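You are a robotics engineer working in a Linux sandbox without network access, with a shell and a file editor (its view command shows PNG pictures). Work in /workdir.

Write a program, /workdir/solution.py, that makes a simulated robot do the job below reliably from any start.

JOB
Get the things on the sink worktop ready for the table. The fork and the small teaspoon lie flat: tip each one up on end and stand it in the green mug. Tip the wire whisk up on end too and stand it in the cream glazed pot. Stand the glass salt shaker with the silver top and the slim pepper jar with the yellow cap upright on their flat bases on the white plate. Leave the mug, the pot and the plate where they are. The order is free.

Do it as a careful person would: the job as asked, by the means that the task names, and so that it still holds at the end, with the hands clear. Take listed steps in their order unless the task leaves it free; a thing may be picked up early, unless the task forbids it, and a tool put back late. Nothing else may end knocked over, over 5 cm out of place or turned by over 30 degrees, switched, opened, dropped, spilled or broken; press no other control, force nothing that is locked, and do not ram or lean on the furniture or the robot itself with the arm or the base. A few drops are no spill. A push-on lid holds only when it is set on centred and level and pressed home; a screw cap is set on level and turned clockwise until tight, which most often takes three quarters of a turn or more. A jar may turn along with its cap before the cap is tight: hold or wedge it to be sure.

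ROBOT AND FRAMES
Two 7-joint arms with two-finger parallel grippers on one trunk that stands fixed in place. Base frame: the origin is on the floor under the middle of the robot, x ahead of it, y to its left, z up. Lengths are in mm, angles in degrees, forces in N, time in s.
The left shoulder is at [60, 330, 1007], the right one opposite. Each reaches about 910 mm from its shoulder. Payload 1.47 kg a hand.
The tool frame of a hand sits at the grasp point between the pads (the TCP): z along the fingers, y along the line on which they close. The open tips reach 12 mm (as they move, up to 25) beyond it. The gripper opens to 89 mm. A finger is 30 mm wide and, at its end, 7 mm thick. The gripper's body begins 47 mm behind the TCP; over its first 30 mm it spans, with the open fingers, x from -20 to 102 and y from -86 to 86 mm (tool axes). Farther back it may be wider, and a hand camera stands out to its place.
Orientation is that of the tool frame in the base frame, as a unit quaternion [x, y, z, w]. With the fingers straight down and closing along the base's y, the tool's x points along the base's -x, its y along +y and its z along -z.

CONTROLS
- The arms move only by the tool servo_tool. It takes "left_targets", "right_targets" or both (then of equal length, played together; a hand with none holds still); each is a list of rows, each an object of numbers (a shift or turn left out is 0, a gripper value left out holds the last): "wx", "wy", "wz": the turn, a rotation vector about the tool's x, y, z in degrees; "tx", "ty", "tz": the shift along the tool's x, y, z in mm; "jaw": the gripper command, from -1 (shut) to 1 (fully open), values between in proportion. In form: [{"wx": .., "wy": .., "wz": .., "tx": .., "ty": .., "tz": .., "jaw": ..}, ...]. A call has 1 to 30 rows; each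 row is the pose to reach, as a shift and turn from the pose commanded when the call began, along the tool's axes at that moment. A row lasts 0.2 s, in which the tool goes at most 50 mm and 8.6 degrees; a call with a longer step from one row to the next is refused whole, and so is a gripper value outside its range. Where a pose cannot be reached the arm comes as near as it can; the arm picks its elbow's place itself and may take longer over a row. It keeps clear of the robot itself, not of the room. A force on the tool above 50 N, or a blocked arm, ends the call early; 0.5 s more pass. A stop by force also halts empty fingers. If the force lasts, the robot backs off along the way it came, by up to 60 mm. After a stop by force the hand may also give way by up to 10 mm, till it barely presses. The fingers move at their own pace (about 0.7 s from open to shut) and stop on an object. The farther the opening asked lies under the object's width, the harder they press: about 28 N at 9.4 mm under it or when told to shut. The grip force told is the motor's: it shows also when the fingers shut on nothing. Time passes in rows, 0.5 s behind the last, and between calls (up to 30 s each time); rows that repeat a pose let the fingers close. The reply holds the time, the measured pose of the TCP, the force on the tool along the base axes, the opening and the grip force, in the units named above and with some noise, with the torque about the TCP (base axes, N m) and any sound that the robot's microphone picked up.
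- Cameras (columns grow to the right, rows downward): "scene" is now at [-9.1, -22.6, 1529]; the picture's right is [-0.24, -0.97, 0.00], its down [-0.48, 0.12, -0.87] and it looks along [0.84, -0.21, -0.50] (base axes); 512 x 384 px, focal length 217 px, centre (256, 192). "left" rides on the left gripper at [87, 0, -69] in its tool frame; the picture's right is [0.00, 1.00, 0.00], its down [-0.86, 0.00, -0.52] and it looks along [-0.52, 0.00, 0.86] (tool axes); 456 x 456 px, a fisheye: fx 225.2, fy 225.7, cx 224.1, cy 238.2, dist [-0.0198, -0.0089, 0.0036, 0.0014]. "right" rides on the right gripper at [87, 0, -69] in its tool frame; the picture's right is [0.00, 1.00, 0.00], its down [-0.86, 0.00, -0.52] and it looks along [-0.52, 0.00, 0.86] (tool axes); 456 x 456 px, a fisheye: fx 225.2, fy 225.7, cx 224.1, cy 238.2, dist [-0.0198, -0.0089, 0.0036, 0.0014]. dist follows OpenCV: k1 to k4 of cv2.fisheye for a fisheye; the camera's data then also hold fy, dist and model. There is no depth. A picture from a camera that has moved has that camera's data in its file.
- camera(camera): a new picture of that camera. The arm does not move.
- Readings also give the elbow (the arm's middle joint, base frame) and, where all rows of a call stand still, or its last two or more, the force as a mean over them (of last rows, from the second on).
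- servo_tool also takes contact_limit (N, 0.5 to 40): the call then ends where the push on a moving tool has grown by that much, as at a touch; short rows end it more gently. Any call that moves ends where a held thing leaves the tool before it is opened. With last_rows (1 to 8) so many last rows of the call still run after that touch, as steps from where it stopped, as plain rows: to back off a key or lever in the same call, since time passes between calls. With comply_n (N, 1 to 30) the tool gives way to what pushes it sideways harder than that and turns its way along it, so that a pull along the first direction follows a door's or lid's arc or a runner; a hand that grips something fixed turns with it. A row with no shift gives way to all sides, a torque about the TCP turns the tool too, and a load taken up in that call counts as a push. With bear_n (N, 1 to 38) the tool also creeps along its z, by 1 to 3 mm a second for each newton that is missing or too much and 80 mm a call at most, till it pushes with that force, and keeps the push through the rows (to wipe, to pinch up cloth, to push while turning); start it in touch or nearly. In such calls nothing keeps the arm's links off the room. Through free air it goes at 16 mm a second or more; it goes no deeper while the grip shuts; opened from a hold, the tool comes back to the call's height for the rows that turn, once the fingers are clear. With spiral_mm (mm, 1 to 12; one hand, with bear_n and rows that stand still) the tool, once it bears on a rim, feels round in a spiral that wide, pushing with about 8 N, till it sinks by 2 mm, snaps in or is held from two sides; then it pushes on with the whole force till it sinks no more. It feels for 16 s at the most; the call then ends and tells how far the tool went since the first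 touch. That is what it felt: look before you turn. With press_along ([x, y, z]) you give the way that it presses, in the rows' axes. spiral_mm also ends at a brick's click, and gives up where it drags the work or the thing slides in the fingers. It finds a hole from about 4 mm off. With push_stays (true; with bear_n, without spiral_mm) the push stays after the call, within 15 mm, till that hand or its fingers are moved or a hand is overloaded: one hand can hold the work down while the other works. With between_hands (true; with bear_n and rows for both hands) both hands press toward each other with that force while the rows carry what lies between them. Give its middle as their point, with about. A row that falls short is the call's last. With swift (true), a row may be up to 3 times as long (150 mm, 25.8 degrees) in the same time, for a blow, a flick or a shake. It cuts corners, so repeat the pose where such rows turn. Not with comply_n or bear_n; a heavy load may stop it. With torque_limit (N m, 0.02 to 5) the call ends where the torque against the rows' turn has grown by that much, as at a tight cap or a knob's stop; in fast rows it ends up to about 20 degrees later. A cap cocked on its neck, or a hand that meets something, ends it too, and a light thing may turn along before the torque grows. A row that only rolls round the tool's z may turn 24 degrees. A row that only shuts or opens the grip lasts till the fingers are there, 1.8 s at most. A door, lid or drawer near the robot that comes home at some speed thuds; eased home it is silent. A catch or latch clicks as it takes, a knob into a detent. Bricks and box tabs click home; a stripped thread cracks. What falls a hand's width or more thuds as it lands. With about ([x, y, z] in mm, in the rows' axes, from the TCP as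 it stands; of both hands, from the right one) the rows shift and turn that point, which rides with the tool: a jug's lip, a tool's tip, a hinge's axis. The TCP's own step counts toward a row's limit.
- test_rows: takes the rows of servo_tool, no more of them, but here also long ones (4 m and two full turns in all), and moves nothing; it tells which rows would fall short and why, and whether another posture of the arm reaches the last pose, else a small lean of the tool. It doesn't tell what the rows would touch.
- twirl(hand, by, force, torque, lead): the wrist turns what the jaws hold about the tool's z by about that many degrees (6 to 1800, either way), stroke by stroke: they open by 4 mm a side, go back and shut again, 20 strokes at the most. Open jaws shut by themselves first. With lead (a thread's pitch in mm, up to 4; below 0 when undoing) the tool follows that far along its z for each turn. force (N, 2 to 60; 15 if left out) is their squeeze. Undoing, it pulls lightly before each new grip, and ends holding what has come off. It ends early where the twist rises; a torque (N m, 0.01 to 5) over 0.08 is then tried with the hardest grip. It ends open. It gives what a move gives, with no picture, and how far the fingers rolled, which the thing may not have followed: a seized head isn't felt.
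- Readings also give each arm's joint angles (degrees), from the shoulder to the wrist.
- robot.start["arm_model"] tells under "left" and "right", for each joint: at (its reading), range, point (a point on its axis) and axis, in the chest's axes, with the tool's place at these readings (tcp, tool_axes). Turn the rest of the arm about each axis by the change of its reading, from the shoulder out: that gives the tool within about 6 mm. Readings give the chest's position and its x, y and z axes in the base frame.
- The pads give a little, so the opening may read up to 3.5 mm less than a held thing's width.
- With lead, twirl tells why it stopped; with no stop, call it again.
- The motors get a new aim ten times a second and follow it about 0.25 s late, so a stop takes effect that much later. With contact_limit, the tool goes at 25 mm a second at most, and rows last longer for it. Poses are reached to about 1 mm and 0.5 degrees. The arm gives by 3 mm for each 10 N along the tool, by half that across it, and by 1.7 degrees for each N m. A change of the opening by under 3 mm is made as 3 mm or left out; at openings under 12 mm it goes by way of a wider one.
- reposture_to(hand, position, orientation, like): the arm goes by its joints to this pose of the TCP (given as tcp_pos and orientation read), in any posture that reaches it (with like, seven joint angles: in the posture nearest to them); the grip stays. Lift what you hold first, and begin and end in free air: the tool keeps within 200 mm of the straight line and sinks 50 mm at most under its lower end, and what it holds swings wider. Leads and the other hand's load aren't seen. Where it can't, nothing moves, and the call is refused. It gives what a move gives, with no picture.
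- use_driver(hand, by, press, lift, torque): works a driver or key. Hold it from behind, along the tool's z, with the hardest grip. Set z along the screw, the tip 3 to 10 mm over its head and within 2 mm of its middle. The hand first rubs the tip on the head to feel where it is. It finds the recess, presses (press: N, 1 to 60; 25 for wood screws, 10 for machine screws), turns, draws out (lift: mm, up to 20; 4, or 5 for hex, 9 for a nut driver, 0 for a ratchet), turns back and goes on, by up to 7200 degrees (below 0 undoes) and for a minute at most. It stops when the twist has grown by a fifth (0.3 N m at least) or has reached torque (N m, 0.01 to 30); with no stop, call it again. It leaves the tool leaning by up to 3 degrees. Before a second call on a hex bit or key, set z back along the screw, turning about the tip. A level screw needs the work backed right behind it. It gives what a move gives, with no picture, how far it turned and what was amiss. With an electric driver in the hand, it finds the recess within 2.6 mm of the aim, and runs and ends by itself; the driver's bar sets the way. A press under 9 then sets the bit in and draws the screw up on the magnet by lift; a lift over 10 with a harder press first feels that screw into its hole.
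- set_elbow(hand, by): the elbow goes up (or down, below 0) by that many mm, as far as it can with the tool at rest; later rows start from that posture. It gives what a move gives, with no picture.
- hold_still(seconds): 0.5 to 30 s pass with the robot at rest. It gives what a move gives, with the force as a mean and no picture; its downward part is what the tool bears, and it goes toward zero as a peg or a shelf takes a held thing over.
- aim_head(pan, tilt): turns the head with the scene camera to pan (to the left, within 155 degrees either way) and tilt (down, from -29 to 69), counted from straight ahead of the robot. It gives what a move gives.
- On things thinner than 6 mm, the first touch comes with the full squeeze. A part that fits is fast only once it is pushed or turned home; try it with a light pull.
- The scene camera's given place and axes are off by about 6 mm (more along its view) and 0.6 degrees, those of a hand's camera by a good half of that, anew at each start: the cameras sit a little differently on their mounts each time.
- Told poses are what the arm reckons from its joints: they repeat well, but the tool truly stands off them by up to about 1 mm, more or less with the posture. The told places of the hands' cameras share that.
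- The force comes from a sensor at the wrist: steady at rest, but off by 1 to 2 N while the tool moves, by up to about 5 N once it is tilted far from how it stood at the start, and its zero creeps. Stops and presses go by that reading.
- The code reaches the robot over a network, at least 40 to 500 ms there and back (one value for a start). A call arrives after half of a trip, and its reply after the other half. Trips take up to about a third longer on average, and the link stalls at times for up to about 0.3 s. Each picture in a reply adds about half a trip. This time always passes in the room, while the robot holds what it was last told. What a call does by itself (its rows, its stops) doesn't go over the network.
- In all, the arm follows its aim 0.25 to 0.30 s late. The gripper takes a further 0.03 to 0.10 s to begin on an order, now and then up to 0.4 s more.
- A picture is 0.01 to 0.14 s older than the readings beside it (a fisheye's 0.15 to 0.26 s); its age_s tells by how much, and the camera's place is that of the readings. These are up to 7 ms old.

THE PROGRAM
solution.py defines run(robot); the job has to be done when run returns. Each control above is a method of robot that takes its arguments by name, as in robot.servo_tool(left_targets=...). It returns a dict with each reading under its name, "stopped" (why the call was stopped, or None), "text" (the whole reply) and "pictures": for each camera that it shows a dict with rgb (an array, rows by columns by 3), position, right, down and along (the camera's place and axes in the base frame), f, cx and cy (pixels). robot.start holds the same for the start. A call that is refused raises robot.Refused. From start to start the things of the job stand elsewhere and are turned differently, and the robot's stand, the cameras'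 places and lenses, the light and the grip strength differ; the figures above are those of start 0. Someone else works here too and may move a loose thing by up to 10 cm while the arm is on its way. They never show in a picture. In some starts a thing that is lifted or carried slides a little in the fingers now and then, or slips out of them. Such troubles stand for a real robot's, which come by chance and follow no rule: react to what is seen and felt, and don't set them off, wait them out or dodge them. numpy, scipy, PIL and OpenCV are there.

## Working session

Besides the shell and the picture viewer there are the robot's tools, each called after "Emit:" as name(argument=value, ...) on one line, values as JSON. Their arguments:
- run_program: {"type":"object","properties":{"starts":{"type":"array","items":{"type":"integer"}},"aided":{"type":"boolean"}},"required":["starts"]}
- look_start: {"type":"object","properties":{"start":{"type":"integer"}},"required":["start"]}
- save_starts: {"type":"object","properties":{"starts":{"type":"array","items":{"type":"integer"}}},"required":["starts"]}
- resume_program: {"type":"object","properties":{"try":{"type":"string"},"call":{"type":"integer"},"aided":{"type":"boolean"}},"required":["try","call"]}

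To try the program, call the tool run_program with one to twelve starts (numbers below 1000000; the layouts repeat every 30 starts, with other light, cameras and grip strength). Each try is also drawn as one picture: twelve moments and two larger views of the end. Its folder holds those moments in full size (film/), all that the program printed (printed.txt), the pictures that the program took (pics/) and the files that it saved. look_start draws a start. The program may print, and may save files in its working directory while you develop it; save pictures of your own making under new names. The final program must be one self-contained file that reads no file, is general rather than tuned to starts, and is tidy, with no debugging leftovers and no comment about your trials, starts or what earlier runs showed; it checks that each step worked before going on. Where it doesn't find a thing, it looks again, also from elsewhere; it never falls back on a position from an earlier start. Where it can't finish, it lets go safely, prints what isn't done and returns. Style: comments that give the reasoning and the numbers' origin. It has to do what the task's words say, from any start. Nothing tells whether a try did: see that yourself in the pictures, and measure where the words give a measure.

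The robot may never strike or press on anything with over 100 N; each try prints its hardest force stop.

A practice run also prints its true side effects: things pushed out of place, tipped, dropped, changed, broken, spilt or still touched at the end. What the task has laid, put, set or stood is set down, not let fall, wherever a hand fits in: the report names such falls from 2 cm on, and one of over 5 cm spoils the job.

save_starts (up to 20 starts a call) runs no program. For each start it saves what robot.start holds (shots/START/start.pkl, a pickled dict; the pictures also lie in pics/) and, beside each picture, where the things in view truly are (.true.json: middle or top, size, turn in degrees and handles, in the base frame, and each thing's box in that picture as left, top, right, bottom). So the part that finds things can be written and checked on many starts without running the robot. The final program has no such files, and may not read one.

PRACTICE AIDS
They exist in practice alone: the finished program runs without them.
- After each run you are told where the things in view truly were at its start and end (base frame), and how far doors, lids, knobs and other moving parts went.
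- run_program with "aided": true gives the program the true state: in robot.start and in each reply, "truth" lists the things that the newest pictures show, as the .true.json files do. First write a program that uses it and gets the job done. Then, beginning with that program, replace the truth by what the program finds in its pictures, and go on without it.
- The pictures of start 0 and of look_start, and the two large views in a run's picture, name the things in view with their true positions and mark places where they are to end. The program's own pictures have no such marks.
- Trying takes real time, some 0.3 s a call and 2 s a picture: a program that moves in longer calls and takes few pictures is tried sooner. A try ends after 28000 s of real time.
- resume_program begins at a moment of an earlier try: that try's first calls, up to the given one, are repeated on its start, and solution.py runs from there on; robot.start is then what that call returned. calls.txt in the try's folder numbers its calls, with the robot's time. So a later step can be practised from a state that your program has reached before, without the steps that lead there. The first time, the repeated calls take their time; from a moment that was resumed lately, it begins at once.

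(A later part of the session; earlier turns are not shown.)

```bash
cd /workdir/src; cat 50_plan.py 55_views.py
```

```text
# --------------------------------------------------------------------------- what is known of the scene

class Scene:
    """Where things are believed to be."""

    def __init__(self, worktop, arms):
        self.worktop, self.arms = worktop, arms
        self.vessels = {}     # vessel -> xy of its middle
        self.items = {}       # item -> frame
        self.placed = set()   # items that are in or on their vessel
        self.sightings = dict.fromkeys(BY_SIZE, 0)     # views that agree on a thing's place; with 0 it is a guess
        self.whim, self.chance = 0.0, np.random.default_rng(0)     # how much chance adds to the costs of grips
        self.parked = {hand: parking_posture(arm, worktop) for hand, arm in arms.items()}

    def frame_of(self, thing):
        return lying(self.vessels[thing], 0.0) if thing in self.vessels else self.items.get(thing)

    def note(self, thing, frame, sightings):
        self.sightings[thing] = sightings
        if thing in VESSELS:
            self.vessels[thing] = frame[:2, 3]
        else:
            self.items[thing] = frame

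    def spot(self, x, y):
        """Points on the worktop, from its own coordinates."""
        return carried(self.worktop, np.c_[x, y, 0 * np.asarray(x)])

    def ground(self, xy):
        """The height on which a thing rests: the worktop, or the plate with its rising rim."""
        out = np.linalg.norm(xy - self.vessels.get(PLATE, np.inf), axis=-1)
        return np.interp(out, [PLATE.inner, PLATE.outer], [PLATE.floor, PLATE.rim], right=TOP)

    def drums(self, without=()):
        """The vessels as upright drums: x, y, radius, top."""
        drums = [(*xy, vessel.outer, vessel.rim) for vessel, xy in self.vessels.items() if vessel not in without]
        if MUG in self.vessels and MUG not in without:      # its handle reaches 75 mm from the middle
            drums.append((*self.vessels[MUG], 75, MUG.rim - 8))
        return drums

    def room(self, hand, without=(), bare=None, other=None):
        """The obstacles for one arm, with the other one parked or in the posture `other`.

        Things `without` are left out, and the hand may dip into the mouth of the vessel `bare`.
        """
        drums, rods = self.drums([*without, bare]), []
        if POT not in self.vessels:    # until it is found, the tallest thing may stand anywhere
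            drums.append((*self.spot(305, 310)[0, :2], 440, POT.rim))
        if bare is not None:
            xy, half = self.vessels[bare], (bare.outer - bare.inner) / 2
            rods += ring(np.r_[xy, bare.rim - half], bare.inner + half, half)
            drums.append((*xy, 75 if bare is MUG else bare.outer, bare.rim - 2 * half - 5))
        for item, frame in self.items.items():
            if item is WHISK and item in self.placed:     # it rolls along the rim, so its handle may be anywhere on it
                rods += ring(np.r_[self.vessels[POT], POT.rim + 40], 100, 35)
            elif item not in without:
                rods += item.rods(frame)
        idle = other_hand(hand)
        return Room(self.worktop, drums, rods + arm_rods(self.arms[idle], self.parked[idle] if other is None else other))

    def body(self, hand, width, **which):
        return Body(self.arms[hand], self.room(hand, **which), width)

    def terrain(self, without):
        """All that stands on the worktop but one item, as upright drums."""
        drums = [np.array(self.drums()) + [0, 0, 0, RIM_CLEAR - CLEAR]]
        for item, frame in self.items.items():
            if item is not without:
                centres, radii = carried(frame, item.balls[:, :3]), item.balls[:, 3]
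                drums.append(np.c_[centres[:, :2], radii + 3, centres[:, 2] + radii])
        return np.vstack(drums).astype(np.float32)


def other_hand(hand):
    return HANDS[hand == "left"]


def parking_posture(arm, worktop):
    """The hand high in front of its own shoulder, as far out as the fence allows."""
    x, y, z, yaw, tilt = grid([200, 280, 360], [210, 270, 330], [1350, 1450], np.radians([0, 30]), np.radians([0, 25]))
    index, q = arm.solve(pose(np.c_[x, arm.side * y, z], hand_turn(-arm.side * yaw, tilt)))
    gap = Body(arm, Room(worktop), OPEN).clearance(q)
    cost = (0.06 * np.maximum(40 - gap, 0) + (0.001 * x - 0.006 * y - 0.002 * z)[index]
            + 0.3 * np.linalg.norm(q - arm.home, axis=1) + 3 * np.maximum(np.radians(14) - joint_room(q), 0))
    return q[np.argmin(cost)]


# --------------------------------------------------------------------------- choosing grips and places

HOVER = 75.0      # the hand waits this far over a grip: the tips are then above the tallest shaker
BACK_OFF = 55.0   # the open fingers draw back this far, which frees the thickest thing
CLEAR = 12.0      # a load passes this far over things: three times the error of their measured places
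RIM_CLEAR = 22.0  # and this far over a rim, so that it may slide by 10 mm without dragging the vessel along
LOW = 8.0         # its height over the bare worktop, from which a shaker that slips out stays on its feet
LEAN = np.radians(20)   # enough that a utensil comes to rest against the rim on the side that was chosen


def opening_for(item):
    """13 mm of room on each side of the thing, less than the gap between cutlery laid side by side."""
    return item.thick + 26.0


def release_for(item):
    """On the plate the other shaker is near, so the jaws open by only 7 mm a side."""
    return item.thick + 14.0 if item.stands else opening_for(item)


def grips_for(item, upright, anywhere=False):
    """Tool poses in the thing's frame, and what speaks against each.

    With `anywhere`, they are grips that serve only to move it on the worktop.
    """
    reach = tip_reach(item.thick)
    if upright:
        tilt, x = grid(np.radians([0, 20, 35, 50, -20, -35, -50, -65]), item.grips)
        rot = inverse(erect(item, 0.0)) @ hand_turn(0.0, tilt)
        # The pads' middle lies some 14 mm behind the tips.
        return pose(item.centre_line(x) - rot[:, :, 2] * (reach - 14), rot), 0.5 * np.abs(tilt) + 0.2 * (tilt < 0)
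    places, tilts = (item.middle, range(-48, 49, 12)) if anywhere else (item.grips, item.tilts)
    tilt, flip, rank = grid(np.radians(tilts), [0, 1], np.arange(len(places)))
    rot = hand_turn(0.0, tilt) @ turn(EZ, np.pi * flip)
    # A thin handle is pinched with the tips' lower corner on the worktop, a thick one about its axis.
    tip = item.centre_line(np.array(places, float)[rank]) + rot[:, :, 2] * 12 * item.round
    tip[:, 2] = np.maximum(tip[:, 2] * item.round, 15 * np.abs(np.sin(tilt)) + 3 * item.round)
    # Tilted pads hold less of a handle; with the camera over the handle's end the hand can come lower.
    cost = 0.4 * (tilt / np.abs(tilt).max()) ** 2 + 0.4 * flip * (not anywhere) + 0.2 * rank
    return pose(tip - rot[:, :, 2] * reach, rot), cost


def leaning_places(item, scene):
    """Frames in which a utensil has its foot on the vessel's floor and its handle just short of the rim."""
    vessel = item.vessel
    others = [other for other in scene.placed if other.vessel is vessel and other is not item]
    # A utensil that is there already crosses the middle, so the next one may go down beside it.
    yaw, side, aside = grid(np.radians(np.arange(0, 360, 15)), np.radians(np.arange(0, 360, 30)), [0, 14, -14] if others else [0])
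    toward = yaw + np.pi + side      # side 0 leans toward the hand
    rot = turn(EZ, toward) @ turn(EY, LEAN) @ turn(EZ, -toward) @ erect(item, yaw)
    skin = (item.skin() - item.foot) @ inverse(rot)
    rise = vessel.floor - skin[..., 2].min(1)
    inside = skin[..., 2] + rise[:, None] < vessel.rim + 2
    # Slide it toward the rim, leaving a fifth of the radius: a handle that wedges there pushes the vessel away.
    along = (skin * heading(toward)[:, None]).sum(-1)
    across = (skin * heading(toward + np.pi / 2)[:, None]).sum(-1) + aside[:, None]
    slack = np.sqrt(np.maximum((0.8 * vessel.inner) ** 2 - across ** 2, 0)) - along
    slide = np.where(inside, slack, np.inf).min(1)
    foot = heading(toward) * slide[:, None] + heading(toward + np.pi / 2) * aside[:, None] + rise[:, None] * EZ
    frames = pose(np.r_[scene.vessels[vessel], 0] + foot - apply(rot, item.foot), rot)
    # Flat cutlery rests best on its face; leaning on its edge it rolls over first.
    cost = (0.0 if item.round else 0.4) * np.abs(np.sin(side))
    cost += 0.3 * np.maximum(np.where(inside, np.hypot(along + slide[:, None], across), 0).max(1) - 0.8 * vessel.inner, 0)
    for other in others:
        cost += 0.12 * np.maximum(10 - way_down_gap(item, frames, other, scene.items[other]), 0)
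    best = np.argsort(cost)[:300]
    return frames[best], cost[best]


def way_down_gap(item, frames, other, other_frame):
    """How near a thing comes to another while it is lowered into its place."""
    own, theirs = np.float32(carried(frames, item.skin())), np.float32(carried(other_frame, other.skin()))
    d = own[:, :, None] - theirs
    d[..., 2] = np.maximum(d[..., 2], 0)     # on the way it passes through all higher places
    return np.linalg.norm(d, axis=-1).min((1, 2))


def plate_places(item, scene):
    """Frames in which a shaker stands on the plate's flat middle, with room for the other one."""
    # 30 mm from the middle the base stays 7 mm inside the flat, and two opposite shakers are 17 mm apart.
    where, yaw = grid(np.radians(np.arange(0, 360, 45)), np.radians(np.arange(0, 360, 20)))
    xy = scene.vessels[PLATE] + 30 * heading(where)[:, :2]
    gap = np.full(len(xy), np.inf)
    for other, frame in scene.items.items():
        if other is not item:
            balls = np.linalg.norm(xy[:, None] - carried(frame, other.balls[:, :3])[:, :2], axis=-1) - other.balls[:, 3]
            gap = np.minimum(gap, balls.min(1) - item.half_width(item.ends[1]))
    cost = 0.1 * np.maximum(20 - gap, 0)
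    if not any(other.stands for other in scene.placed - {item}):
        # The first one goes to the far side, out of the way of the hand that brings the second.
        cost += 1 - heading(where)[:, :2] @ unit(scene.vessels[PLATE])
    return standing(item, xy, yaw, PLATE.floor)[gap > 7], cost[gap > 7]


def places_for(item, scene):
    return plate_places(item, scene) if item.stands else leaning_places(item, scene)


def within_reach(arm, tools):
    """Joint 7's axis passes the wrist 247 mm behind the TCP and 76 mm from its centre, which reaches 646 mm."""
    return np.linalg.norm(tools[:, :3, 3] - 247 * tools[:, :3, 2] - arm.shoulder, axis=1) < 722


def good_postures(body, tools, keep=3, step=7.5, bent=WRIST_BENT):
    """The best few postures for each tool pose: index of the pose, posture, and what speaks against it."""
    near = np.flatnonzero(within_reach(body.arm, tools))
    index, q = body.arm.solve(tools[near], step)
    # Unfolded postures with the elbow up are the easiest to get into and out of.
    plain = (np.abs(q[:, 0]) < np.radians(110)) & (np.abs(q[:, 2]) < np.radians(120)) & (q[:, 5] > bent)
    index, q = near[index[plain]], q[plain]
    gap = body.arm_clearance(q) if len(q) else np.zeros(0)
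    cost = (0.04 * np.maximum(35 - gap, 0) + 3 * np.maximum(np.radians(14) - joint_room(q), 0)
            + 0.12 * (q[:, 0] ** 2 + q[:, 2] ** 2) + 0.04 * q[:, 4] ** 2)
    order = np.lexsort((cost, index))
    order = order[gap[order] > 12]
    rank = np.arange(len(order)) - np.searchsorted(index[order], index[order])
    # Neighbours in cost are nearly the same posture, so every third is taken.
    order = order[(rank % 3 == 0) & (rank < 3 * keep)]
    return index[order], q[order], cost[order]


class Visit:
    """The hand comes down from `above`, where q is a good posture, to `tool`, and leaves for `away`."""

    def __init__(self, body, frame, tool, above, away, q, cost):
        self.body, self.frame, self.tool, self.above, self.away = body, frame, tool, above, away
        self.q, self.cost = q, cost

    @cached_property
    def posture(self):
        """The posture at `tool`, or None if the arm cannot go there and away."""
        q = self.body.can_follow(self.q, self.tool)
        return None if q is None or self.body.can_follow(q, self.away) is None else q


def visits(body, frames, grips, cost, rise, away, most, bent):
    """For each grip, the best visits to any of the frames; `away` gives the pose to leave for."""
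    f, g = grid(np.arange(len(frames)), np.arange(len(grips)))
    tools = frames[f] @ grips[g]
    cost = np.broadcast_to(cost, (len(frames), len(grips))).ravel()
    live = np.flatnonzero(within_reach(body.arm, tools))
    gap = body.hand_clearance(tools[live], touching=True)
    live, gap = live[gap > 2], gap[gap > 2]
    for others in (away(tools[live]), shifted(tools[live], 0.3 * rise * EZ), shifted(tools[live], rise * EZ)):
        gap = np.minimum(gap, body.hand_clearance(others, touching=True))
    live, gap = live[gap > 2], gap[gap > 2]
    solvable = np.unique(body.arm.solve(tools[live], 10.0)[0])
    live, gap = live[solvable], gap[solvable]
    index, q, total = good_postures(body, shifted(tools[live], rise * EZ), bent=bent)
    total = total + cost[live[index]] + 0.05 * np.maximum(12 - gap[index], 0)
    found = [[] for _ in grips]
    for k in np.argsort(total):
        n = live[index[k]]
        if len(found[g[n]]) < most:
            found[g[n]].append(Visit(body, frames[f[n]], tools[n], shifted(tools[n], rise * EZ), away(tools[n]),
                                     q[k], total[k]))
    return found


def picks(scene, hand, item, frames, grips, cost, most=40):
    on_plate = scene.ground(frames[:, :2, 3]).max() > TOP
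    body = scene.body(hand, opening_for(item), without=[item], bare=PLATE if on_plate else None)
    return visits(body, frames, grips, cost, HOVER, lambda t: shifted(t, 30 * EZ), most, WRIST_BENT)


def settings(scene, hand, item, frames, grips, cost, vessel):
    """Visits that set the thing down in the given frames: in its vessel, or (None) on the worktop."""
    body = scene.body(hand, release_for(item), without=[item], bare=vessel if vessel in (MUG, POT) else None)
    rise = RIM_CLEAR + vessel.rim - vessel.floor if vessel else CLEAR
    return visits(body, frames, grips, cost[:, None], rise, lambda t: shifted(t, -BACK_OFF * t[..., :3, 2]), 80, -np.pi)


def pairings(takes, puts, start):
    """(cost, grip's index, take, put) for the likeliest pairs with the same grip."""
    pairs = []
    for g, (some_takes, some_puts) in enumerate(zip(takes, puts)):
        if some_takes and some_puts:
            qa, qb = np.array([v.q for v in some_takes]), np.array([v.q for v in some_puts])
            first = [v.cost for v in some_takes] + 0.05 * np.linalg.norm(qa - start, axis=1)
            cost = first[:, None] + [v.cost for v in some_puts] + 0.25 * np.linalg.norm(qa[:, None] - qb, axis=-1)
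            # The best put for each take and the other way round, so that one bad visit does not spoil all.
            chosen = {(a, b) for a, b in enumerate(cost.argmin(1))} | {(a, b) for b, a in enumerate(cost.argmin(0))}
            pairs += [(cost[a, b], g, some_takes[a], some_puts[b]) for a, b in sorted(chosen)]
    return pairs


# --------------------------------------------------------------------------- carrying

CARRY_STEP = 25.0     # mm a row, that is 125 mm a second: too slow to topple a shaker that slips


def lift_over(terrain, centres, radii):
    """How far each set of balls (..., n, 3) has to be raised to pass over all the drums."""
    p, need = centres.astype(np.float32), np.float32(TOP + LOW + radii - centres[..., 2])
    radii = np.float32(radii + CLEAR)
    for x, y, radius, top in terrain:
        under = radii ** 2 - np.maximum(np.hypot(p[..., 0] - x, p[..., 1] - y) - radius, 0) ** 2
        need = np.where(under > 0, np.maximum(need, top + np.sqrt(np.abs(under)) - p[..., 2]), need)
    return need.max(-1)


def fall_risk(scene, terrain, item, frames):
    """Roughly the chance that a thing which slips out in these frames ends beyond recovery."""
    middle = carried(frames, item.balls[:, :3].mean(0)[None])[..., 0, :]
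    drop = np.maximum(middle[..., 2] - TOP - (45 if item.stands else 10), 0)
    scatter = 12 + (0.6 if item.stands else 0.25) * drop
    reach = np.min([np.linalg.norm((middle - arm.shoulder)[..., :2], axis=-1) for arm in scene.arms.values()], 0)
    crowd = (np.linalg.norm(middle[..., None, :2] - terrain[:, :2], axis=-1) - terrain[:, 2]).min(-1)
    # Over the edge all is lost; beyond 820 mm or close to other things it is hard to take again.
    return (expit(-Room(scene.worktop).on_top(middle) / scatter) + 0.6 * expit((reach - 820) / scatter)
            + 0.15 * expit((30 - crowd) / scatter) + (0.003 if item.stands else 0.0003) * drop)


def carry_ways(item, start, goal, count=160, steps=36):
    """Random ways from one frame to another at their own heights: a curve, a turn about the vertical, a tipping."""
    rng = np.random.default_rng(0)
    s = np.linspace(0, 1, steps)
    whole = Rotation.from_matrix(goal[:3, :3] @ start[:3, :3].T).as_quat()
    yaw = (2 * np.arctan2(whole[2], whole[3]) + np.pi) % (2 * np.pi) - np.pi
    tip = Rotation.from_matrix(turn(EZ, -yaw) @ goal[:3, :3] @ start[:3, :3].T).as_rotvec()
    # A far turn may have to go the other way round, to stay within the range of the wrist.
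    yaw = yaw - 2 * np.pi * np.sign(yaw) * (abs(yaw) > 1.6) * (np.arange(count)[:, None] % 2)

    def timing():
        begin = rng.uniform(0, 0.55, (count, 1))
        return ramp((s - begin) / rng.uniform(0.4, 1 - begin))

    rot = turn(EZ, yaw * timing()) @ turn(unit(tip), np.linalg.norm(tip) * timing()) @ start[:3, :3]
    middle = item.balls[:, :3].mean(0)
    a, b = carried(start, middle[None])[0], carried(goal, middle[None])[0]
    bends = rng.normal(size=(2, count, 1, 3)) * rng.uniform(0, 170, (count, 1, 1)) * [1, 1, 0]
    t = s[:, None]
    curve = a + t * (b - a) + 3 * t * (1 - t) * ((1 - t) * bends[0] + t * bends[1])
    return pose(curve - rot @ middle, rot), (np.arange(count) % 4 == 3)[:, None] * rng.uniform(0, 120, (count, 1)) * np.sin(np.pi * s)


def plan_carry(scene, item, grip, frame, q, put):
    """(cost, tool poses) from the posture q, with the thing in `frame`, to a pose over `put`; None if there is no way.

    A thing can slip at any moment. So it is kept low, and over open worktop where it can be taken again.
    """
    body, terrain = put.body, scene.terrain(item)
    frames, extra = carry_ways(item, frame, put.frame)
    balls = np.vstack([item.balls, np.c_[carried(grip, hand_balls(item.thick)[:, :3]), hand_balls(item.thick)[:, 3]]])
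    height = frames[..., 2, 3] + lift_over(terrain, carried(frames, balls[:, :3]), balls[:, 3]) + extra
    height[:, 0] = np.maximum(height[:, 0], frame[2, 3])
    height[:, -1] = np.maximum(height[:, -1], put.frame[2, 3] + (put.above - put.tool)[2, 3])
    # Start each climb early enough, at a slope of two, and one step before the obstacle.
    run = np.cumsum(np.pad(CARRY_STEP * row_lengths(frames @ grip, CARRY_STEP), ((0, 0), (1, 0))), 1)
    apart = np.maximum(np.abs(run[:, :, None] - run[:, None]) - run[:, -1:, None] / run.shape[1], 0)
    frames[..., 2, 3] = (height[:, None] - 2 * apart).max(-1)
    tools = np.concatenate([np.broadcast_to(frame @ grip, (len(frames), 1, 4, 4)), frames @ grip], 1)
    cost = (row_lengths(tools, CARRY_STEP) * (0.02 + 0.3 * fall_risk(scene, terrain, item, frames))).sum(1)
    cost += 100 * ~within_reach(body.arm, tools.reshape(-1, 4, 4)).reshape(len(tools), -1).all(1)
    # The safest ways, and some others in case that the arm can follow none of those.
    order = np.argsort(cost)
    order = np.r_[order[:20], order[20::7]]
    tools, cost = tools[order], cost[order]
    down = tools[:, -1:] + np.linspace(0, 1, 9)[1:, None, None] * (put.tool - tools[:, -1:])
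    path, fine = body.arm.follow(q, np.concatenate([tools, down], 1))
    gap = body.arm_clearance(path[:, ::2]).min(1)
    cost += 0.04 * np.maximum(30 - gap, 0) + 4 * np.maximum(np.radians(8) - joint_room(path).min(1), 0)
    for k in [k for k in np.argsort(cost) if fine[k] and gap[k] > 8][:3]:
        if body.can_follow(q, *tools[k, 1:], put.tool, put.away) is not None:
            return cost[k], tools[k, 1:]
    return None


# --------------------------------------------------------------------------- whole plans

class Plan:
    def __init__(self, hand, grip, take, put, vessel):
        self.hand, self.grip, self.take, self.put, self.vessel = hand, grip, take, put, vessel


def spins_of(item, frame):
    """The frames that look the same as this one: a standing shaker can be taken from any side."""
    if not is_upright(item, frame):
        return frame[None]
    foot = foot_of(item, frame)
    return standing(item, np.tile(foot[:2], (24, 1)), np.radians(np.arange(0, 360, 15)), foot[2])


def plan_between(scene, item, grips, grip_cost, frames, frame_cost, vessel):
    """How to take a thing where it is and set it down in one of the frames; None if neither arm can."""
    pairs, starts = [], spins_of(item, scene.items[item])
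    for hand in HANDS:
        whim = scene.whim * scene.chance.random((len(starts), len(grips)))
        takes = picks(scene, hand, item, starts, grips, grip_cost + whim)
        takes = [[v for v in some[:12] if v.posture is not None] for some in takes]
        usable = [g for g, some in enumerate(takes) if some]
        if usable:
            puts = settings(scene, hand, item, frames, grips[usable], frame_cost, vessel)
            found = pairings([takes[g] for g in usable], puts, scene.parked[hand])
            pairs += [(cost, usable[g], take, put, hand) for cost, g, take, put in found]
    tried, plans = [], []
    for cost, g, take, put, hand in sorted(pairs, key=lambda pair: pair[0])[:600]:
        # Working out a carry takes a while, so pairs much like one already tried are passed over.
        key = np.r_[take.q, put.q, 9 * (hand == "left")]
        if any(np.abs(key - old).max() < 0.3 for old in tried) or put.posture is None:
            continue
        tried.append(key)
        carry = plan_carry(scene, item, grips[g], take.frame, take.posture, put)
        if carry is not None:
            plans.append((cost + carry[0], Plan(hand, grips[g], take, put, vessel)))
        if len(plans) == 4 or len(tried) == 14:
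            break
    return min(plans, key=lambda plan: plan[0])[1] if plans else None


def plan_transfer(scene, item):
    """How to put a thing in its place in one go."""
    grips = grips_for(item, is_upright(item, scene.items[item]))
    return plan_between(scene, item, *grips, *places_for(item, scene), item.vessel)


def plan_relay(scene, item):
    """How to lay a thing on a free spot of the worktop from which it can be put in its place."""
    frame = scene.items[item]
    upright = is_upright(item, frame)
    x, y, yaw = grid(np.arange(110, DEPTH - 80, 55), np.arange(90, FREE_LENGTH - 80, 55), np.radians(np.arange(0, 360, 30)))
    xy = scene.spot(x, y)[:, :2]
    spots = standing(item, xy, yaw) if upright else lying(xy, yaw)
    room, balls = scene.room("left", without=[item]), carried(spots, item.balls[:, :3])
    free = (room.on_top(balls).min(1) > 40) & (room.clearance(balls, item.balls[:, 3], top=False) > 25)
    spots = spots[free]
    grips, grip_cost = grips_for(item, upright)
    places, place_cost = places_for(item, scene)
    onward = []
    for hand in HANDS:
        puts = settings(scene, hand, item, places, grips, place_cost, item.vessel)
        usable = [g for g, some in enumerate(puts) if any(v.posture is not None for v in some[:10])]
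        usable = sorted(usable, key=lambda g: grip_cost[g] + puts[g][0].cost)[:4]
        if usable:
            cost = np.array([grip_cost[g] + puts[g][0].cost for g in usable])
            for g, some in zip(usable, picks(scene, hand, item, spots, grips[usable], cost, 400)):
                ends = np.array([v.q for v in puts[g][:30]])
                onward += [(v.cost + 0.4 * np.linalg.norm(v.q - ends, axis=1).min(), v.frame) for v in some]
    if not onward:
        return None
    onward.sort(key=lambda entry: entry[0])
    first = np.sort(np.unique(np.array([frame for _, frame in onward]), axis=0, return_index=True)[1])[:150]
    spot_cost, spots = (np.array([onward[k][column] for k in first]) for column in (0, 1))
    return plan_between(scene, item, *grips_for(item, upright, anywhere=True), spots, spot_cost, None)


# --------------------------------------------------------------------------- choosing views

CAMERA = np.array([87.0, 0, -69])    # a hand's camera in the tool frame
SIGHT = unit([-0.3, 0, 0.95])        # the middle of that part of its picture which the gripper leaves free


def viewpoints(scene, hand, start, point, distance, slant, shunned, target):
    """(cost, posture), best first, from which a hand sees a point at about `slant` from the vertical.

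    Views from the directions of the `shunned` points count as poor ones. Only the things in `target` may be in the way.
    """
    yaw, tilt, reach = grid(np.radians(np.arange(0, 360, 20)), np.radians(np.arange(-87, 55, 10)), [1.0, 1.2, 1.5])
    rot = hand_turn(yaw, tilt)
    sight = rot @ SIGHT
    eyes = point - (distance * reach)[:, None] * sight
    tools = pose(eyes - rot @ CAMERA, rot)
    cost = ((np.arccos(-sight[:, 2]) - slant) / np.radians(22)) ** 2 + 3 * (reach - 1)
    for eye in shunned:
        cost += 2.5 * np.exp(-(1 - sight @ unit(point - eye)) / 0.1)
    line = point + np.linspace(0.15, 1, 10)[:, None] * (eyes - point)[:, None]
    if POT in scene.vessels:
        cost += 0.1 * np.clip(20 - scene.room(hand, without=target).clearance(line, 0.0, top=False), 0, 40)
    body = scene.body(hand, OPEN)
    # The hand stays higher than a shaker, in case that one is not where it is believed to be.
    lowest = (carried(tools, body.hand[:, :3])[..., 2] - body.hand[:, 3]).min(1)
    cost += 100 * ((lowest < TOP + 115) | (body.hand_clearance(tools) < 20))
    live = np.flatnonzero(cost < min(cost.min() + 6, 100))
    index, q, awkward = good_postures(body, tools[live], keep=2, step=10.0)
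    cost = cost[live[index]] + awkward + 0.2 * np.linalg.norm(q - start, axis=1)
    return [(cost[k], q[k]) for k in np.argsort(cost)[:4]]
```

```bash
cd /workdir/src; cat 60_see.py 65_match.py
```

```text
# --------------------------------------------------------------------------- pictures

SIZE = 520        # pictures are redrawn in stereographic projection, which is quick to compute and keeps angles
FOCAL = 450.0     # twice the cameras' focal length keeps their resolution
BINS = 12         # edge directions
PIXELS = np.float32(np.dstack(np.indices((SIZE, SIZE))[::-1]))
PLANE = (PIXELS - SIZE / 2) / FOCAL
RAYS = unit(np.dstack([2 * PLANE, 1 - (PLANE ** 2).sum(-1)]))


def blur(image, sigma):
    return cv2.GaussianBlur(image, (0, 0), sigma)


def gripper_mask(rays, width):
    """Which rays of a hand's camera (in the tool's axes) meet its own gripper; 4 mm allow for the mount's error."""
    balls = hand_balls(width)[len(BODY_BALLS):]
    to = balls[:, :3] - CAMERA
    limit = np.cos(np.arcsin((balls[:, 3] + 4) / np.linalg.norm(to, axis=1)))
    return (np.float32(rays) @ np.float32(unit(to).T) > limit).any(-1) | (rays[..., 0] < -2 * rays[..., 2])


class View:
    """A picture with its camera's pose, reduced to its edges."""

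    def __init__(self, picture, tool=None, width=OPEN):
        self.eye = np.array(picture["position"], float)
        self.axes = np.array([picture["right"], picture["down"], picture["along"]], float)
        angle = np.arccos(RAYS[..., 2])
        if picture.get("model") == "fisheye":
            radius = angle * np.polyval([*picture["dist"][::-1], 1], angle ** 2)
        else:
            radius = np.tan(np.minimum(angle, 1.3))
        source = unit(PLANE) * radius[..., None] * [picture["f"], picture.get("fy", picture["f"])]
        source = np.float32(source + [picture["cx"], picture["cy"]])
        self.rgb = cv2.remap(np.float32(picture["rgb"]), source, None, cv2.INTER_CUBIC, borderMode=cv2.BORDER_REPLICATE)
        # The fisheye's round field ends at about 63 degrees.
        self.free = (angle < 1.07) & (source > 0).all(-1) & (source < np.array(picture["rgb"].shape[1::-1]) - 1).all(-1)
        if tool is not None:
            self.free &= ~gripper_mask(RAYS @ self.axes @ tool[:3, :3], width)
        self.edges = self._edges()
        self._evidence = {}

    def project(self, points):
        d = (np.float32(points) - np.float32(self.eye)) @ np.float32(self.axes.T)
        scale = FOCAL / (np.sqrt(np.einsum("...i,...i", d, d)) + d[..., 2] + 1e-3)
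        return d[..., :2] * scale[..., None] + SIZE / 2

    def at_height(self, z):
        """Where each pixel's ray comes down to a height; rays that do not go down end far away."""
        rays = RAYS @ self.axes
        return self.eye + rays * (z - self.eye[2]) / np.minimum(rays[..., 2:], -1e-3)

    def _edges(self):
        """The crests of the colour gradient, as a strength from 0 to 1 for each direction."""
        smooth = blur(self.rgb, 0.8)
        gx, gy = (cv2.Sobel(smooth, cv2.CV_32F, *order, scale=1 / 8) for order in ((1, 0), (0, 1)))
        a, b = blur((gx * gx - gy * gy).mean(-1), 0.7), blur((2 * gx * gy).mean(-1), 0.7)
        slope, normal = np.sqrt(np.hypot(a, b)), np.arctan2(b, a) / 2
        step = np.dstack([np.cos(normal), np.sin(normal)])
        beside = [cv2.remap(slope, PIXELS + k * step, None, cv2.INTER_LINEAR) for k in (1, -1, 3, -3)]
        # Blurred reflections in the worktop are steep too, but have no crest that stands out.
        height = (slope >= np.maximum(*beside[:2])) * np.maximum(slope - np.minimum(*beside[2:]), 0)
        grain = np.percentile(slope[self.free & (smooth.min(-1) < 250)], 25)
        strength = self.free * height ** 4 / (height ** 4 + (2 * grain + 0.6) ** 4)
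        off = normal[..., None] + np.pi / 2 - np.float32(np.arange(BINS) * np.pi / BINS)
        return np.float32(strength[..., None] * np.exp(-(np.sin(off) / 0.33) ** 2))

    def sample(self, image, points):
        """An image's values where points appear; 0 where they are out of sight."""
        column, row = np.moveaxis(np.clip(self.project(points) + 0.5, 0, SIZE - 1).astype(np.int32), -1, 0)
        return image[row, column] * self.free[row, column]

    @cached_property
    def yellow(self):
        """The fence's brown has far less green in it than the jar's cap, and the floor far more blue."""
        red, green, blue = np.moveaxis(blur(self.rgb, 1.0) + 8, -1, 0)
        return ramp((green / red - 0.68) / 0.12) * ramp(((green - blue) / green - 0.33) / 0.17)

    def evidence(self, sigma):
        """For each pixel and direction, what speaks for an outline passing there, give or take sigma pixels."""
        level = max(round(2 * np.log2(sigma)), 0)
        if level not in self._evidence:
            sigma = 2 ** (level / 2)
            near = np.minimum(blur(self.edges, sigma) * 3 * sigma, 1)     # a blurred line peaks at 0.4 / sigma
            # An edge counts for little where such edges are all about, and a missing one where glare hides it.
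            small = cv2.resize(near, None, fx=0.25, fy=0.25, interpolation=cv2.INTER_AREA)
            clutter = cv2.resize(blur(small, 3 + sigma), (SIZE, SIZE))
            glare = blur(np.float32(self.rgb.min(-1) > 244), 2)[..., None]
            self._evidence[level] = np.float16(near * (1 - clutter) - 0.3 * (1 - 0.7 * glare))
        return self._evidence[level]


# --------------------------------------------------------------------------- matching outlines

class Outline:
    """The lines along which a picture should show a thing's edges, as strokes of rows; a row begins with x, y, z."""

    fine = 2.0     # mm by which an edge may lie off its place: about the error of the outlines and of a camera's mount
    sure = 0.13    # a mean evidence that chance does not reach: it stays under 0.1, and a true fit has 0.15 to 0.6

    def __init__(self, strokes, middle, radius):
        self.strokes, self.middle, self.radius = [np.array(stroke, float) for stroke in strokes], middle, radius

    def rows(self, spacing):
        """Evenly spaced rows, and which of them are joined to the next."""
        rows, joined = [], []
        for stroke in self.strokes:
            at = np.r_[0, np.cumsum(np.linalg.norm(np.diff(stroke[:, :3], axis=0), axis=1))]
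            t = np.linspace(0, at[-1], int(at[-1] / spacing + 2.5))
            rows.append(np.stack([np.interp(t, at, column) for column in stroke.T], -1))
            joined.append(t < t[-1])
        return np.float32(np.vstack(rows)), np.flatnonzero(np.concatenate(joined))


class Flat(Outline):
    """Cutlery shows both its edges and the end of its handle; a fork also the gaps between its tines."""

    def __init__(self, item, tines=None):
        x, width = item.profile[:, 0], item.profile[:, 1:2]
        edges = [item.centre_line(x) + share * width * EY for share in (1, -1, 0.35, -0.35)]
        strokes = edges[:2] + [[edges[0][0], edges[1][0]]] + [edge[x >= tines] for edge in edges[2:] if tines]
        super().__init__(strokes, item.centre_line(0), np.ptp(item.ends) / 2)

    def trace(self, rows, frames, eye):
        return carried(frames, rows), np.ones((len(frames), len(rows)), bool)


class Round(Outline):
    """A solid of revolution, by (height, radius) along an axis from its foot.

    It shows the flanks of its walls, the near half of `rings`, the far side of rings `inside` it, and
    the whole of a ring round a face that looks at the camera: `tops` look up the axis, `bases` down.
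    """

    def __init__(self, walls, rings=(), tops=(), bases=(), inside=(), item=None):
        self.foot, self.up = (np.zeros(3), EZ) if item is None else (item.foot, item.up)
        strokes = []
        for face, span, circles in ((0, 180, rings), (1, 180, tops), (-1, 180, bases), (1, 80, inside)):
            angle = np.radians(180 + np.linspace(-span, span, 41))
            for height, radius in circles:     # a row is x, y, z, radius, slope, flank, face
                strokes.append(np.c_[heading(angle) * radius + height * EZ, np.tile([radius, 0, 0, face], (41, 1))])
        for wall in walls:
            for (z0, r0), (z1, r1) in zip(wall[:-1], wall[1:]):
                slope = (r1 - r0) / (z1 - z0)
                strokes += [[(0, 0, z0, r0, slope, flank, 0), (0, 0, z1, r1, slope, flank, 0)] for flank in (1, -1)]
        height, radius = np.vstack(strokes).max(0)[2:4]
        super().__init__(strokes, self.foot + self.up * height / 2, np.hypot(height / 2, radius))

    def trace(self, rows, frames, eye):
        x, y, z, radius, slope, flank, face = rows.T
        foot, up = carried(frames, np.float32(self.foot[None])), (frames[:, :3, :3] @ np.float32(self.up))[:, None]
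        height = ((eye - foot) * up).sum(-1)
        out = eye - foot - height[..., None] * up
        far = np.linalg.norm(out, axis=-1) + 1e-3
        out = out / far[..., None]
        # The cosine of the angle round the axis at which the wall turns away from the camera.
        limit = (radius + slope * (height - z)) / far
        cos = np.clip(limit, -1, 1)
        x, y = np.where(flank, radius * cos, x), np.where(flank, radius * flank * np.sqrt(1 - cos * cos), y)
        shown = np.where(flank, np.abs(limit) < 1, (x > limit * radius) | (face * (height - z) > 0))
        return foot + np.stack([x, y, z + 0 * x], -1) @ np.concatenate([out, np.cross(up, out), up], 1), shown


# Each line is where edges gather when many pictures of the thing are laid over each other.
OUTLINES = {
    MUG: Round([[(0, 38.5), (65, 39.5), (78, 42)]], rings=[(2, 38)], tops=[(80, 43), (80, 39)]),
    POT: Round([[(0, 75), (95, 98), (180, 100)], [(190, 107), (212, 107)]], rings=[(3, 74), (215, 93)],
               tops=[(211, 107)], inside=[(186, 88)]),
    PLATE: Round([], tops=[(19.5, 100)]),
    SPOON: Flat(SPOON),
    FORK: Flat(FORK, tines=50),
    WHISK: Round([[(7, 13), (25, 24), (50, 27), (75, 24), (105, 17), (135, 8), (163, 4)], [(164, 10.3), (278, 10.3)]],
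                 rings=[(164, 10.3)], tops=[(278, 10.3)], item=WHISK),
    SALT: Round([[(0, 18), (30, 18), (50, 16), (78, 16)]], rings=[(50, 16), (66, 15.5)], tops=[(77, 15.5)],
                bases=[(0, 18)], item=SALT),
    PEPPER: Round([[(3, 21.3), (72, 21.3)], [(85, 19), (103, 19)]], rings=[(71, 20.5), (85, 19.3)], tops=[(103, 18.3)],
                  bases=[(3, 20)], item=PEPPER),
}
# The pot's edges are rounded and faint; in return, so long an outline hardly fits by chance.
OUTLINES[POT].fine, OUTLINES[POT].sure = 4.0, 0.09


def match(view, free, outline, frames, tolerance):
    """For each frame: the evidence summed along the outline, its length in sight, and its whole length (pixels)."""
    rows, joined = outline.rows(2.5 * tolerance + 2)
    frames, eye = np.float32(frames), np.float32(view.eye)
    middles = carried(frames, np.float32(outline.middle[None]))[:, 0]
    distance = np.linalg.norm(middles - eye, axis=1)
    off_centre = np.linalg.norm(view.project(middles) - SIZE / 2, axis=1)
    live = np.flatnonzero(off_centre < SIZE / 2 + 0.3 * FOCAL * outline.radius / distance)
    sums = np.zeros((3, len(frames)))
    if len(live) == 0:
        return sums
    evidence = view.evidence(tolerance * FOCAL / 2 / np.percentile(distance[live], 30)).ravel()
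    for part in np.array_split(live, len(live) * len(rows) // 60000 + 1):
        points, shown = outline.trace(rows, frames[part], eye)
        pixels = view.project(points)
        a, step = pixels[:, joined], pixels[:, joined + 1] - pixels[:, joined]
        column, row = np.moveaxis(np.clip(a + step / 2 + 0.5, 0, SIZE - 1).astype(np.int32), -1, 0)
        direction = (np.arctan2(step[..., 1], step[..., 0]) * (BINS / np.pi) + (2 * BINS + 0.5)).astype(np.int32) % BINS
        length = np.sqrt(step[..., 0] ** 2 + step[..., 1] ** 2) * (shown[:, joined] & shown[:, joined + 1])
        index = row * SIZE + column
        seen = length * free.ravel()[index]
        sums[:, part] = (seen * evidence[index * BINS + direction]).sum(1), seen.sum(1), length.sum(1)
    return sums


def climb(score, values, steps, rounds):
    """Moves each row of parameters uphill, by ever smaller steps."""
    moves = np.stack(grid(*[(0, -1, 1)] * len(steps)), -1)
    moves = moves[np.abs(moves).sum(1) <= 3 - (len(steps) > 3)] * steps
    for _ in range(rounds):
        trials = values[:, None] + moves
        scores = score(trials.reshape(-1, len(steps))).reshape(len(values), -1)
        values, moves = trials[np.arange(len(values)), scores.argmax(1)], moves / 1.6
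    return values, scores.max(1)


def search(score, values, steps, coarse, fine):
    """The best few distinct parameters, from a grid with these steps; score takes parameters and a tolerance."""
    steps = np.array(steps, float)
    values = values[np.argsort(-score(values, coarse))[:200]]
    values, scores = climb(lambda v: score(v, (coarse + fine) / 2), values, steps / 2, 2)
    best = []
    for row in values[np.argsort(-scores)]:
        if len(best) < 8 and all(np.abs((row - other) / steps).max() > 0.7 for other in best):
            best.append(row)
    values, scores = climb(lambda v: score(v, fine), np.array(best), steps / 3, 3)
    return values[np.argsort(-scores)]
```

```bash
cd /workdir/src; cat 70_find.py
```

```text
# --------------------------------------------------------------------------- finding things

def find_worktop(views, near=None):
    """The worktop's frame, from its three free edges: the steel is paler than all that lies beyond them."""
    along, across = np.arange(20, 1100, 40.0), np.arange(15, DEPTH, 20.0)
    edge = np.vstack([np.c_[0 * along, along], np.c_[0 * along + DEPTH, along], np.c_[across, 0 * across]])
    inward = np.repeat([EX, -EX, EY], [len(along), len(along), len(across)], 0)
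    edge = np.c_[edge, 0 * edge[:, 0]] - [DEPTH / 2, FREE_LENGTH / 2, 0]
    pale = [np.log(blur(view.rgb, 0.7).min(-1).clip(0) + 20) for view in views]

    def score(values, tolerance):
        frames, total = np.float32(lying(values[:, :2], values[:, 2])), 0
        for view, image in zip(views, pale):
            inner, outer = (view.sample(image, carried(frames, np.float32(edge + side * tolerance * inward))) for side in (1, -1))
            total = total + (np.tanh((inner - outer) / 0.4) * (inner * outer > 0)).mean(-1)
        return total

    if near is None:    # the robot stands about square to it, with the middle of the free part in reach
        yaws = np.radians(np.add.outer([0, 90, 180, 270], [-3, 0, 3])).ravel()
        values = np.stack(grid(np.arange(450, 950, 20.0), np.arange(-450, 450, 20.0), yaws), -1)
    else:
        middle = carried(near, np.array([[DEPTH / 2, FREE_LENGTH / 2, 0]]))[0]
        values = np.array([[middle[0], middle[1], np.arctan2(near[1, 0], near[0, 0])]])
    best = search(score, values, (20, 20, 0.05), 20, 7 if near is None else 4)[0]
    frame = lying(best[:2], best[2]) @ pose([-DEPTH / 2, -FREE_LENGTH / 2, 0], np.eye(3))
    return frame, score(best[None], 7)[0] / len(views)


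def open_area(view, known):
    """The part of a view that the `known` things leave free."""
    covered = np.zeros((SIZE, SIZE), np.uint8)
    for thing, frame in known.items():
        outline = OUTLINES[thing]
        to = carried(frame, outline.middle[None])[0] - view.eye
        if unit(to) @ view.axes[2] < 0.2:
            continue
        if thing in VESSELS:
            pieces = outline.trace(outline.rows(10)[0], np.float32(frame[None]), np.float32(view.eye))[0]
        else:
            rings = carried(frame, thing.skin()).reshape(40, -1, 3)
            pieces = [rings[k:k + 4].reshape(-1, 3) for k in range(0, 39, 3)]
        for piece in pieces:
            hull = cv2.convexHull(np.int32(view.project(piece).round()))
            cv2.polylines(covered, [hull], True, 1, int(6 * FOCAL / np.linalg.norm(to)) + 3)    # 6 mm to each side
            if thing is not PLATE:     # things may be on the plate or in front of it
                cv2.fillConvexPoly(covered, hull, 1)
    return view.free & (covered == 0)


class Rating:
    """How well a view shows a thing in given frames, leaving out what the `known` things cover."""

    def __init__(self, scene, thing, view, known):
        self.thing, self.view = thing, view
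        inside = Room(scene.worktop).on_top(view.at_height(TOP))
        # The worktop's own edge would pass for a handle or a flank; only what stands is seen against the room.
        free = open_area(view, known)
        self.free = {False: free & (inside > 14), True: free & ((inside > 14) | (inside < -10))}

    def __call__(self, frames, tolerance):
        """The mean evidence along the outline, and the share of the outline that is in sight."""
        thing, view = self.thing, self.view
        upright = thing in VESSELS or is_upright(thing, frames[0])
        evidence, seen, whole = match(view, self.free[upright], OUTLINES[thing], frames, tolerance)
        if thing in (SALT, PEPPER):
            yellow = view.sample(view.yellow, carried(frames, thing.centre_line([thing.ends[0] + 8])))[:, 0]
            evidence = evidence + seen * (0.15 * (yellow - 0.6) if thing is PEPPER else -0.3 * yellow)
        # An outline of few pixels says less, since it fits by chance more easily.
        return np.array([evidence, seen]) / np.maximum(whole, 250)


def resting(scene, thing, values):
    """Frames on the worktop or the plate, from rows of x, y and, for a thing that lies, its yaw."""
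    if thing in VESSELS:
        return lying(values, 0.0)
    z = scene.ground(values[:, :2])[:, None]
    return lying(values[:, :2], values[:, 2], z) if values.shape[1] == 3 else standing(thing, values, 0.0, z)


def values_of(thing, frame):
    if thing in VESSELS:
        return frame[:2, 3]
    if is_upright(thing, frame):
        return foot_of(thing, frame)[:2]
    return np.r_[frame[:2, 3], np.arctan2(frame[1, 0], frame[0, 0])]


class Fit:
    """A thing fitted to each view by itself, within about 10 mm: the cameras' mounts are off, each in its own way."""

    def __init__(self, scene, ratings, values):
        thing, fits, rated = ratings[0].thing, [], []
        fine = OUTLINES[thing].fine
        for rating in ratings:
            fit = climb(lambda v: rating(resting(scene, thing, v), fine)[0], values[None],
                        np.array([4, 4, 0.04])[:len(values)], 4)[0]
            fits.append(fit[0])
            rated.append(rating(resting(scene, thing, fit), fine)[:, 0])
        scores, seen = np.array(rated).T
        distances = [np.linalg.norm(rating.view.eye - np.r_[values[:2], TOP]) for rating in ratings]
        self.values = np.average(fits, 0, np.maximum(scores, 1e-3) ** 2 / np.square(distances))
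        self.frame = resting(scene, thing, self.values[None])[0]
        self.total, self.quality, self.seen = scores.sum(), scores.max(), seen.max()

    def is_bare(self):
        """Most of the outline's place is in sight, and nothing shows there."""
        return self.seen > 0.7 and self.quality < 0


def seek(scene, ratings, around=None):
    """The best fit of a thing at rest: anywhere, or as far `around` a point as someone may have moved it."""
    thing, span = ratings[0].thing, np.arange(4, 700, 9.0)
    spots = scene.spot(*grid(span, span))
    spots = spots[Room(scene.worktop).on_top(spots) > 0, :2]
    if around is not None:
        spots = spots[np.argsort(np.linalg.norm(spots - around, axis=1))[:700]]     # a circle of 135 mm
    index, yaw = grid(np.arange(len(spots)), np.radians(np.arange(0, 360, 9)))

    def best_of(values):
        found = search(lambda v, tolerance: sum(rating(resting(scene, thing, v), tolerance)[0] for rating in ratings),
                       values, (9, 9, 0.16)[:values.shape[1]], 5.5, OUTLINES[thing].fine)
        return max((Fit(scene, ratings, row) for row in found[:5]), key=lambda fit: fit.total)

    if thing in (SPOON, FORK, WHISK):
        return best_of(np.c_[spots[index], yaw])
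    fit = best_of(spots)
    # From one side a standing shaker also passes for a lying one, so that is asked only if it seems not to stand.
    if thing in ITEMS and fit.quality < OUTLINES[thing].sure:
        fit = max(fit, best_of(np.c_[spots[index], yaw]), key=lambda either: either.total)
    return fit


def stray(thing, a, b):
    """How far a thing's ends lie apart in two frames."""
    ends = np.zeros((1, 3)) if thing in VESSELS else thing.centre_line(thing.ends)
    return np.linalg.norm(carried(a, ends) - carried(b, ends), axis=1).max()


def rate(scene, thing, views):
    """A small thing's outline also fits part of a large one, but not the other way round; so those are left out."""
    known = {other: scene.frame_of(other) for other in BY_SIZE[:BY_SIZE.index(thing)] if scene.sightings[other]}
    return [Rating(scene, thing, view, known) for view in views]


def update(scene, thing, views, margin=0.03):
    """Brings a thing's place up to date; another place has to fit better than the believed one by `margin`."""
    ratings = rate(scene, thing, views)
    old, count, sure = scene.frame_of(thing), scene.sightings[thing], OUTLINES[thing].sure
    if count == 0:
        fit = seek(scene, ratings)
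        if fit.quality > sure:
            scene.note(thing, fit.frame, 1)
        return
    values = values_of(thing, old)
    stay, fit = Fit(scene, ratings, values), seek(scene, ratings, values[:2])
    if fit.quality > sure and fit.total > stay.total + margin:
        scene.note(thing, fit.frame, count + 1 if stray(thing, fit.frame, old) < 15 else 1)
    elif stay.quality > sure / 2:     # at one given place, chance fits far worse than in a whole search
        scene.note(thing, resting(scene, thing, (values + stay.values)[None] / 2)[0], count + 1)
    elif stay.is_bare():
        scene.sightings[thing] = 0


def observe(scene, view, wanted):
    """Updates the wanted thing. Others that should be in plain sight but are not become doubtful."""
    for thing in BY_SIZE:
        if thing is wanted:
            update(scene, thing, [view])
        elif scene.sightings[thing] > 1 and (thing not in scene.placed or thing.stands):
            frame = scene.frame_of(thing)
            to = frame[:3, 3] - view.eye
            # From farther off or flatter, the mount's error shifts a thing by more than a fit makes up for.
            if np.linalg.norm(to) < 400 and unit(to)[2] < -0.65:
                if Fit(scene, rate(scene, thing, [view]), values_of(thing, frame)).is_bare():
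                    scene.sightings[thing] = 1


def pot_is_filled(xy, view):
    """The empty pot is an even brown inside. The whisk mirrors that, but here and there also the greenish rim."""
    mouth = view.free
    for height, radius in ((POT.rim, 81), (TOP + 186, 77)):     # 11 mm inside both ends of the rim's inner face
        mouth = mouth & (np.linalg.norm(view.at_height(height)[..., :2] - xy, axis=-1) < radius)
    red, green, _ = (blur(view.rgb, 1.0) + 8)[mouth].T
    # The wall's own green share varies by up to 0.07; the whisk raises it further in 1 to 15 % of the mouth.
    return mouth.sum() > 2000 and np.mean(green / red > np.median(green / red) + 0.085) > 0.003


class Sunk(Outline):
    """The outline of a piece of cutlery without the part that the mug's wall hides."""

    def __init__(self, item, xy):
        self.vessel, self.xy, self.whole = item.vessel, np.float32(xy), OUTLINES[item]
        super().__init__(self.whole.strokes, self.whole.middle, self.whole.radius)

    def trace(self, rows, frames, eye):
        points, shown = self.whole.trace(rows, frames, eye)
        below = self.vessel.rim - points[..., 2]
        crossing = points[..., :2] + (below / (eye[2] - points[..., 2]))[..., None] * (eye[:2] - points[..., :2])
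        return points, shown & ((below < 0) | (np.linalg.norm(crossing - self.xy, axis=-1) < self.vessel.inner - 4))


def leaning(item, xy, values):
    """Frames of a utensil that rests against its vessel's rim.

    A row gives the direction of that place on the rim, how far the foot is set back from the middle,
    aside and off the floor, and the turn about its own length.
    """
    vessel, (toward, back, aside, up, roll) = item.vessel, values.T
    foot = -back[:, None] * heading(toward) + aside[:, None] * heading(toward + np.pi / 2) + (vessel.floor + up)[:, None] * EZ
    line = unit(vessel.inner * heading(toward) + vessel.rim * EZ - foot)
    rot = turn(EZ, np.arctan2(line[:, 1], line[:, 0])) @ turn(EY, np.arccos(line[:, 2])) @ erect(item, roll)
    return pose(foot + np.r_[xy, 0] - apply(rot, item.foot), rot)


def seek_inside(scene, item, views, known):
    """The best frame for a utensil in its vessel, and the mean evidence for it in the views."""
    xy, size = scene.vessels[item.vessel], item.vessel.inner
    outline, free = Sunk(item, xy), [open_area(view, known) for view in views]

    def score(values, tolerance):
        sums = [match(view, area, outline, leaning(item, xy, values), tolerance) for view, area in zip(views, free)]
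        each = [evidence / np.maximum(whole, 150) for evidence, _, whole in sums]
        # A line of the floor or the sink may fit in one view, but hardly in all.
        return (np.mean(each, 0) + np.min(each, 0)) / 2

    values = np.stack(grid(np.radians(np.arange(0, 360, 6)), size * np.linspace(-0.1, 0.7, 5),
                           size * np.linspace(-0.5, 0.5, 5), [-4, 10], np.arange(6) * np.pi / 3), -1)
    best = search(score, values, (0.1, size / 4, size / 4, 12, 1), 5, 2.5)[:1]
    return leaning(item, xy, best)[0], score(best, 2.5)[0]
```

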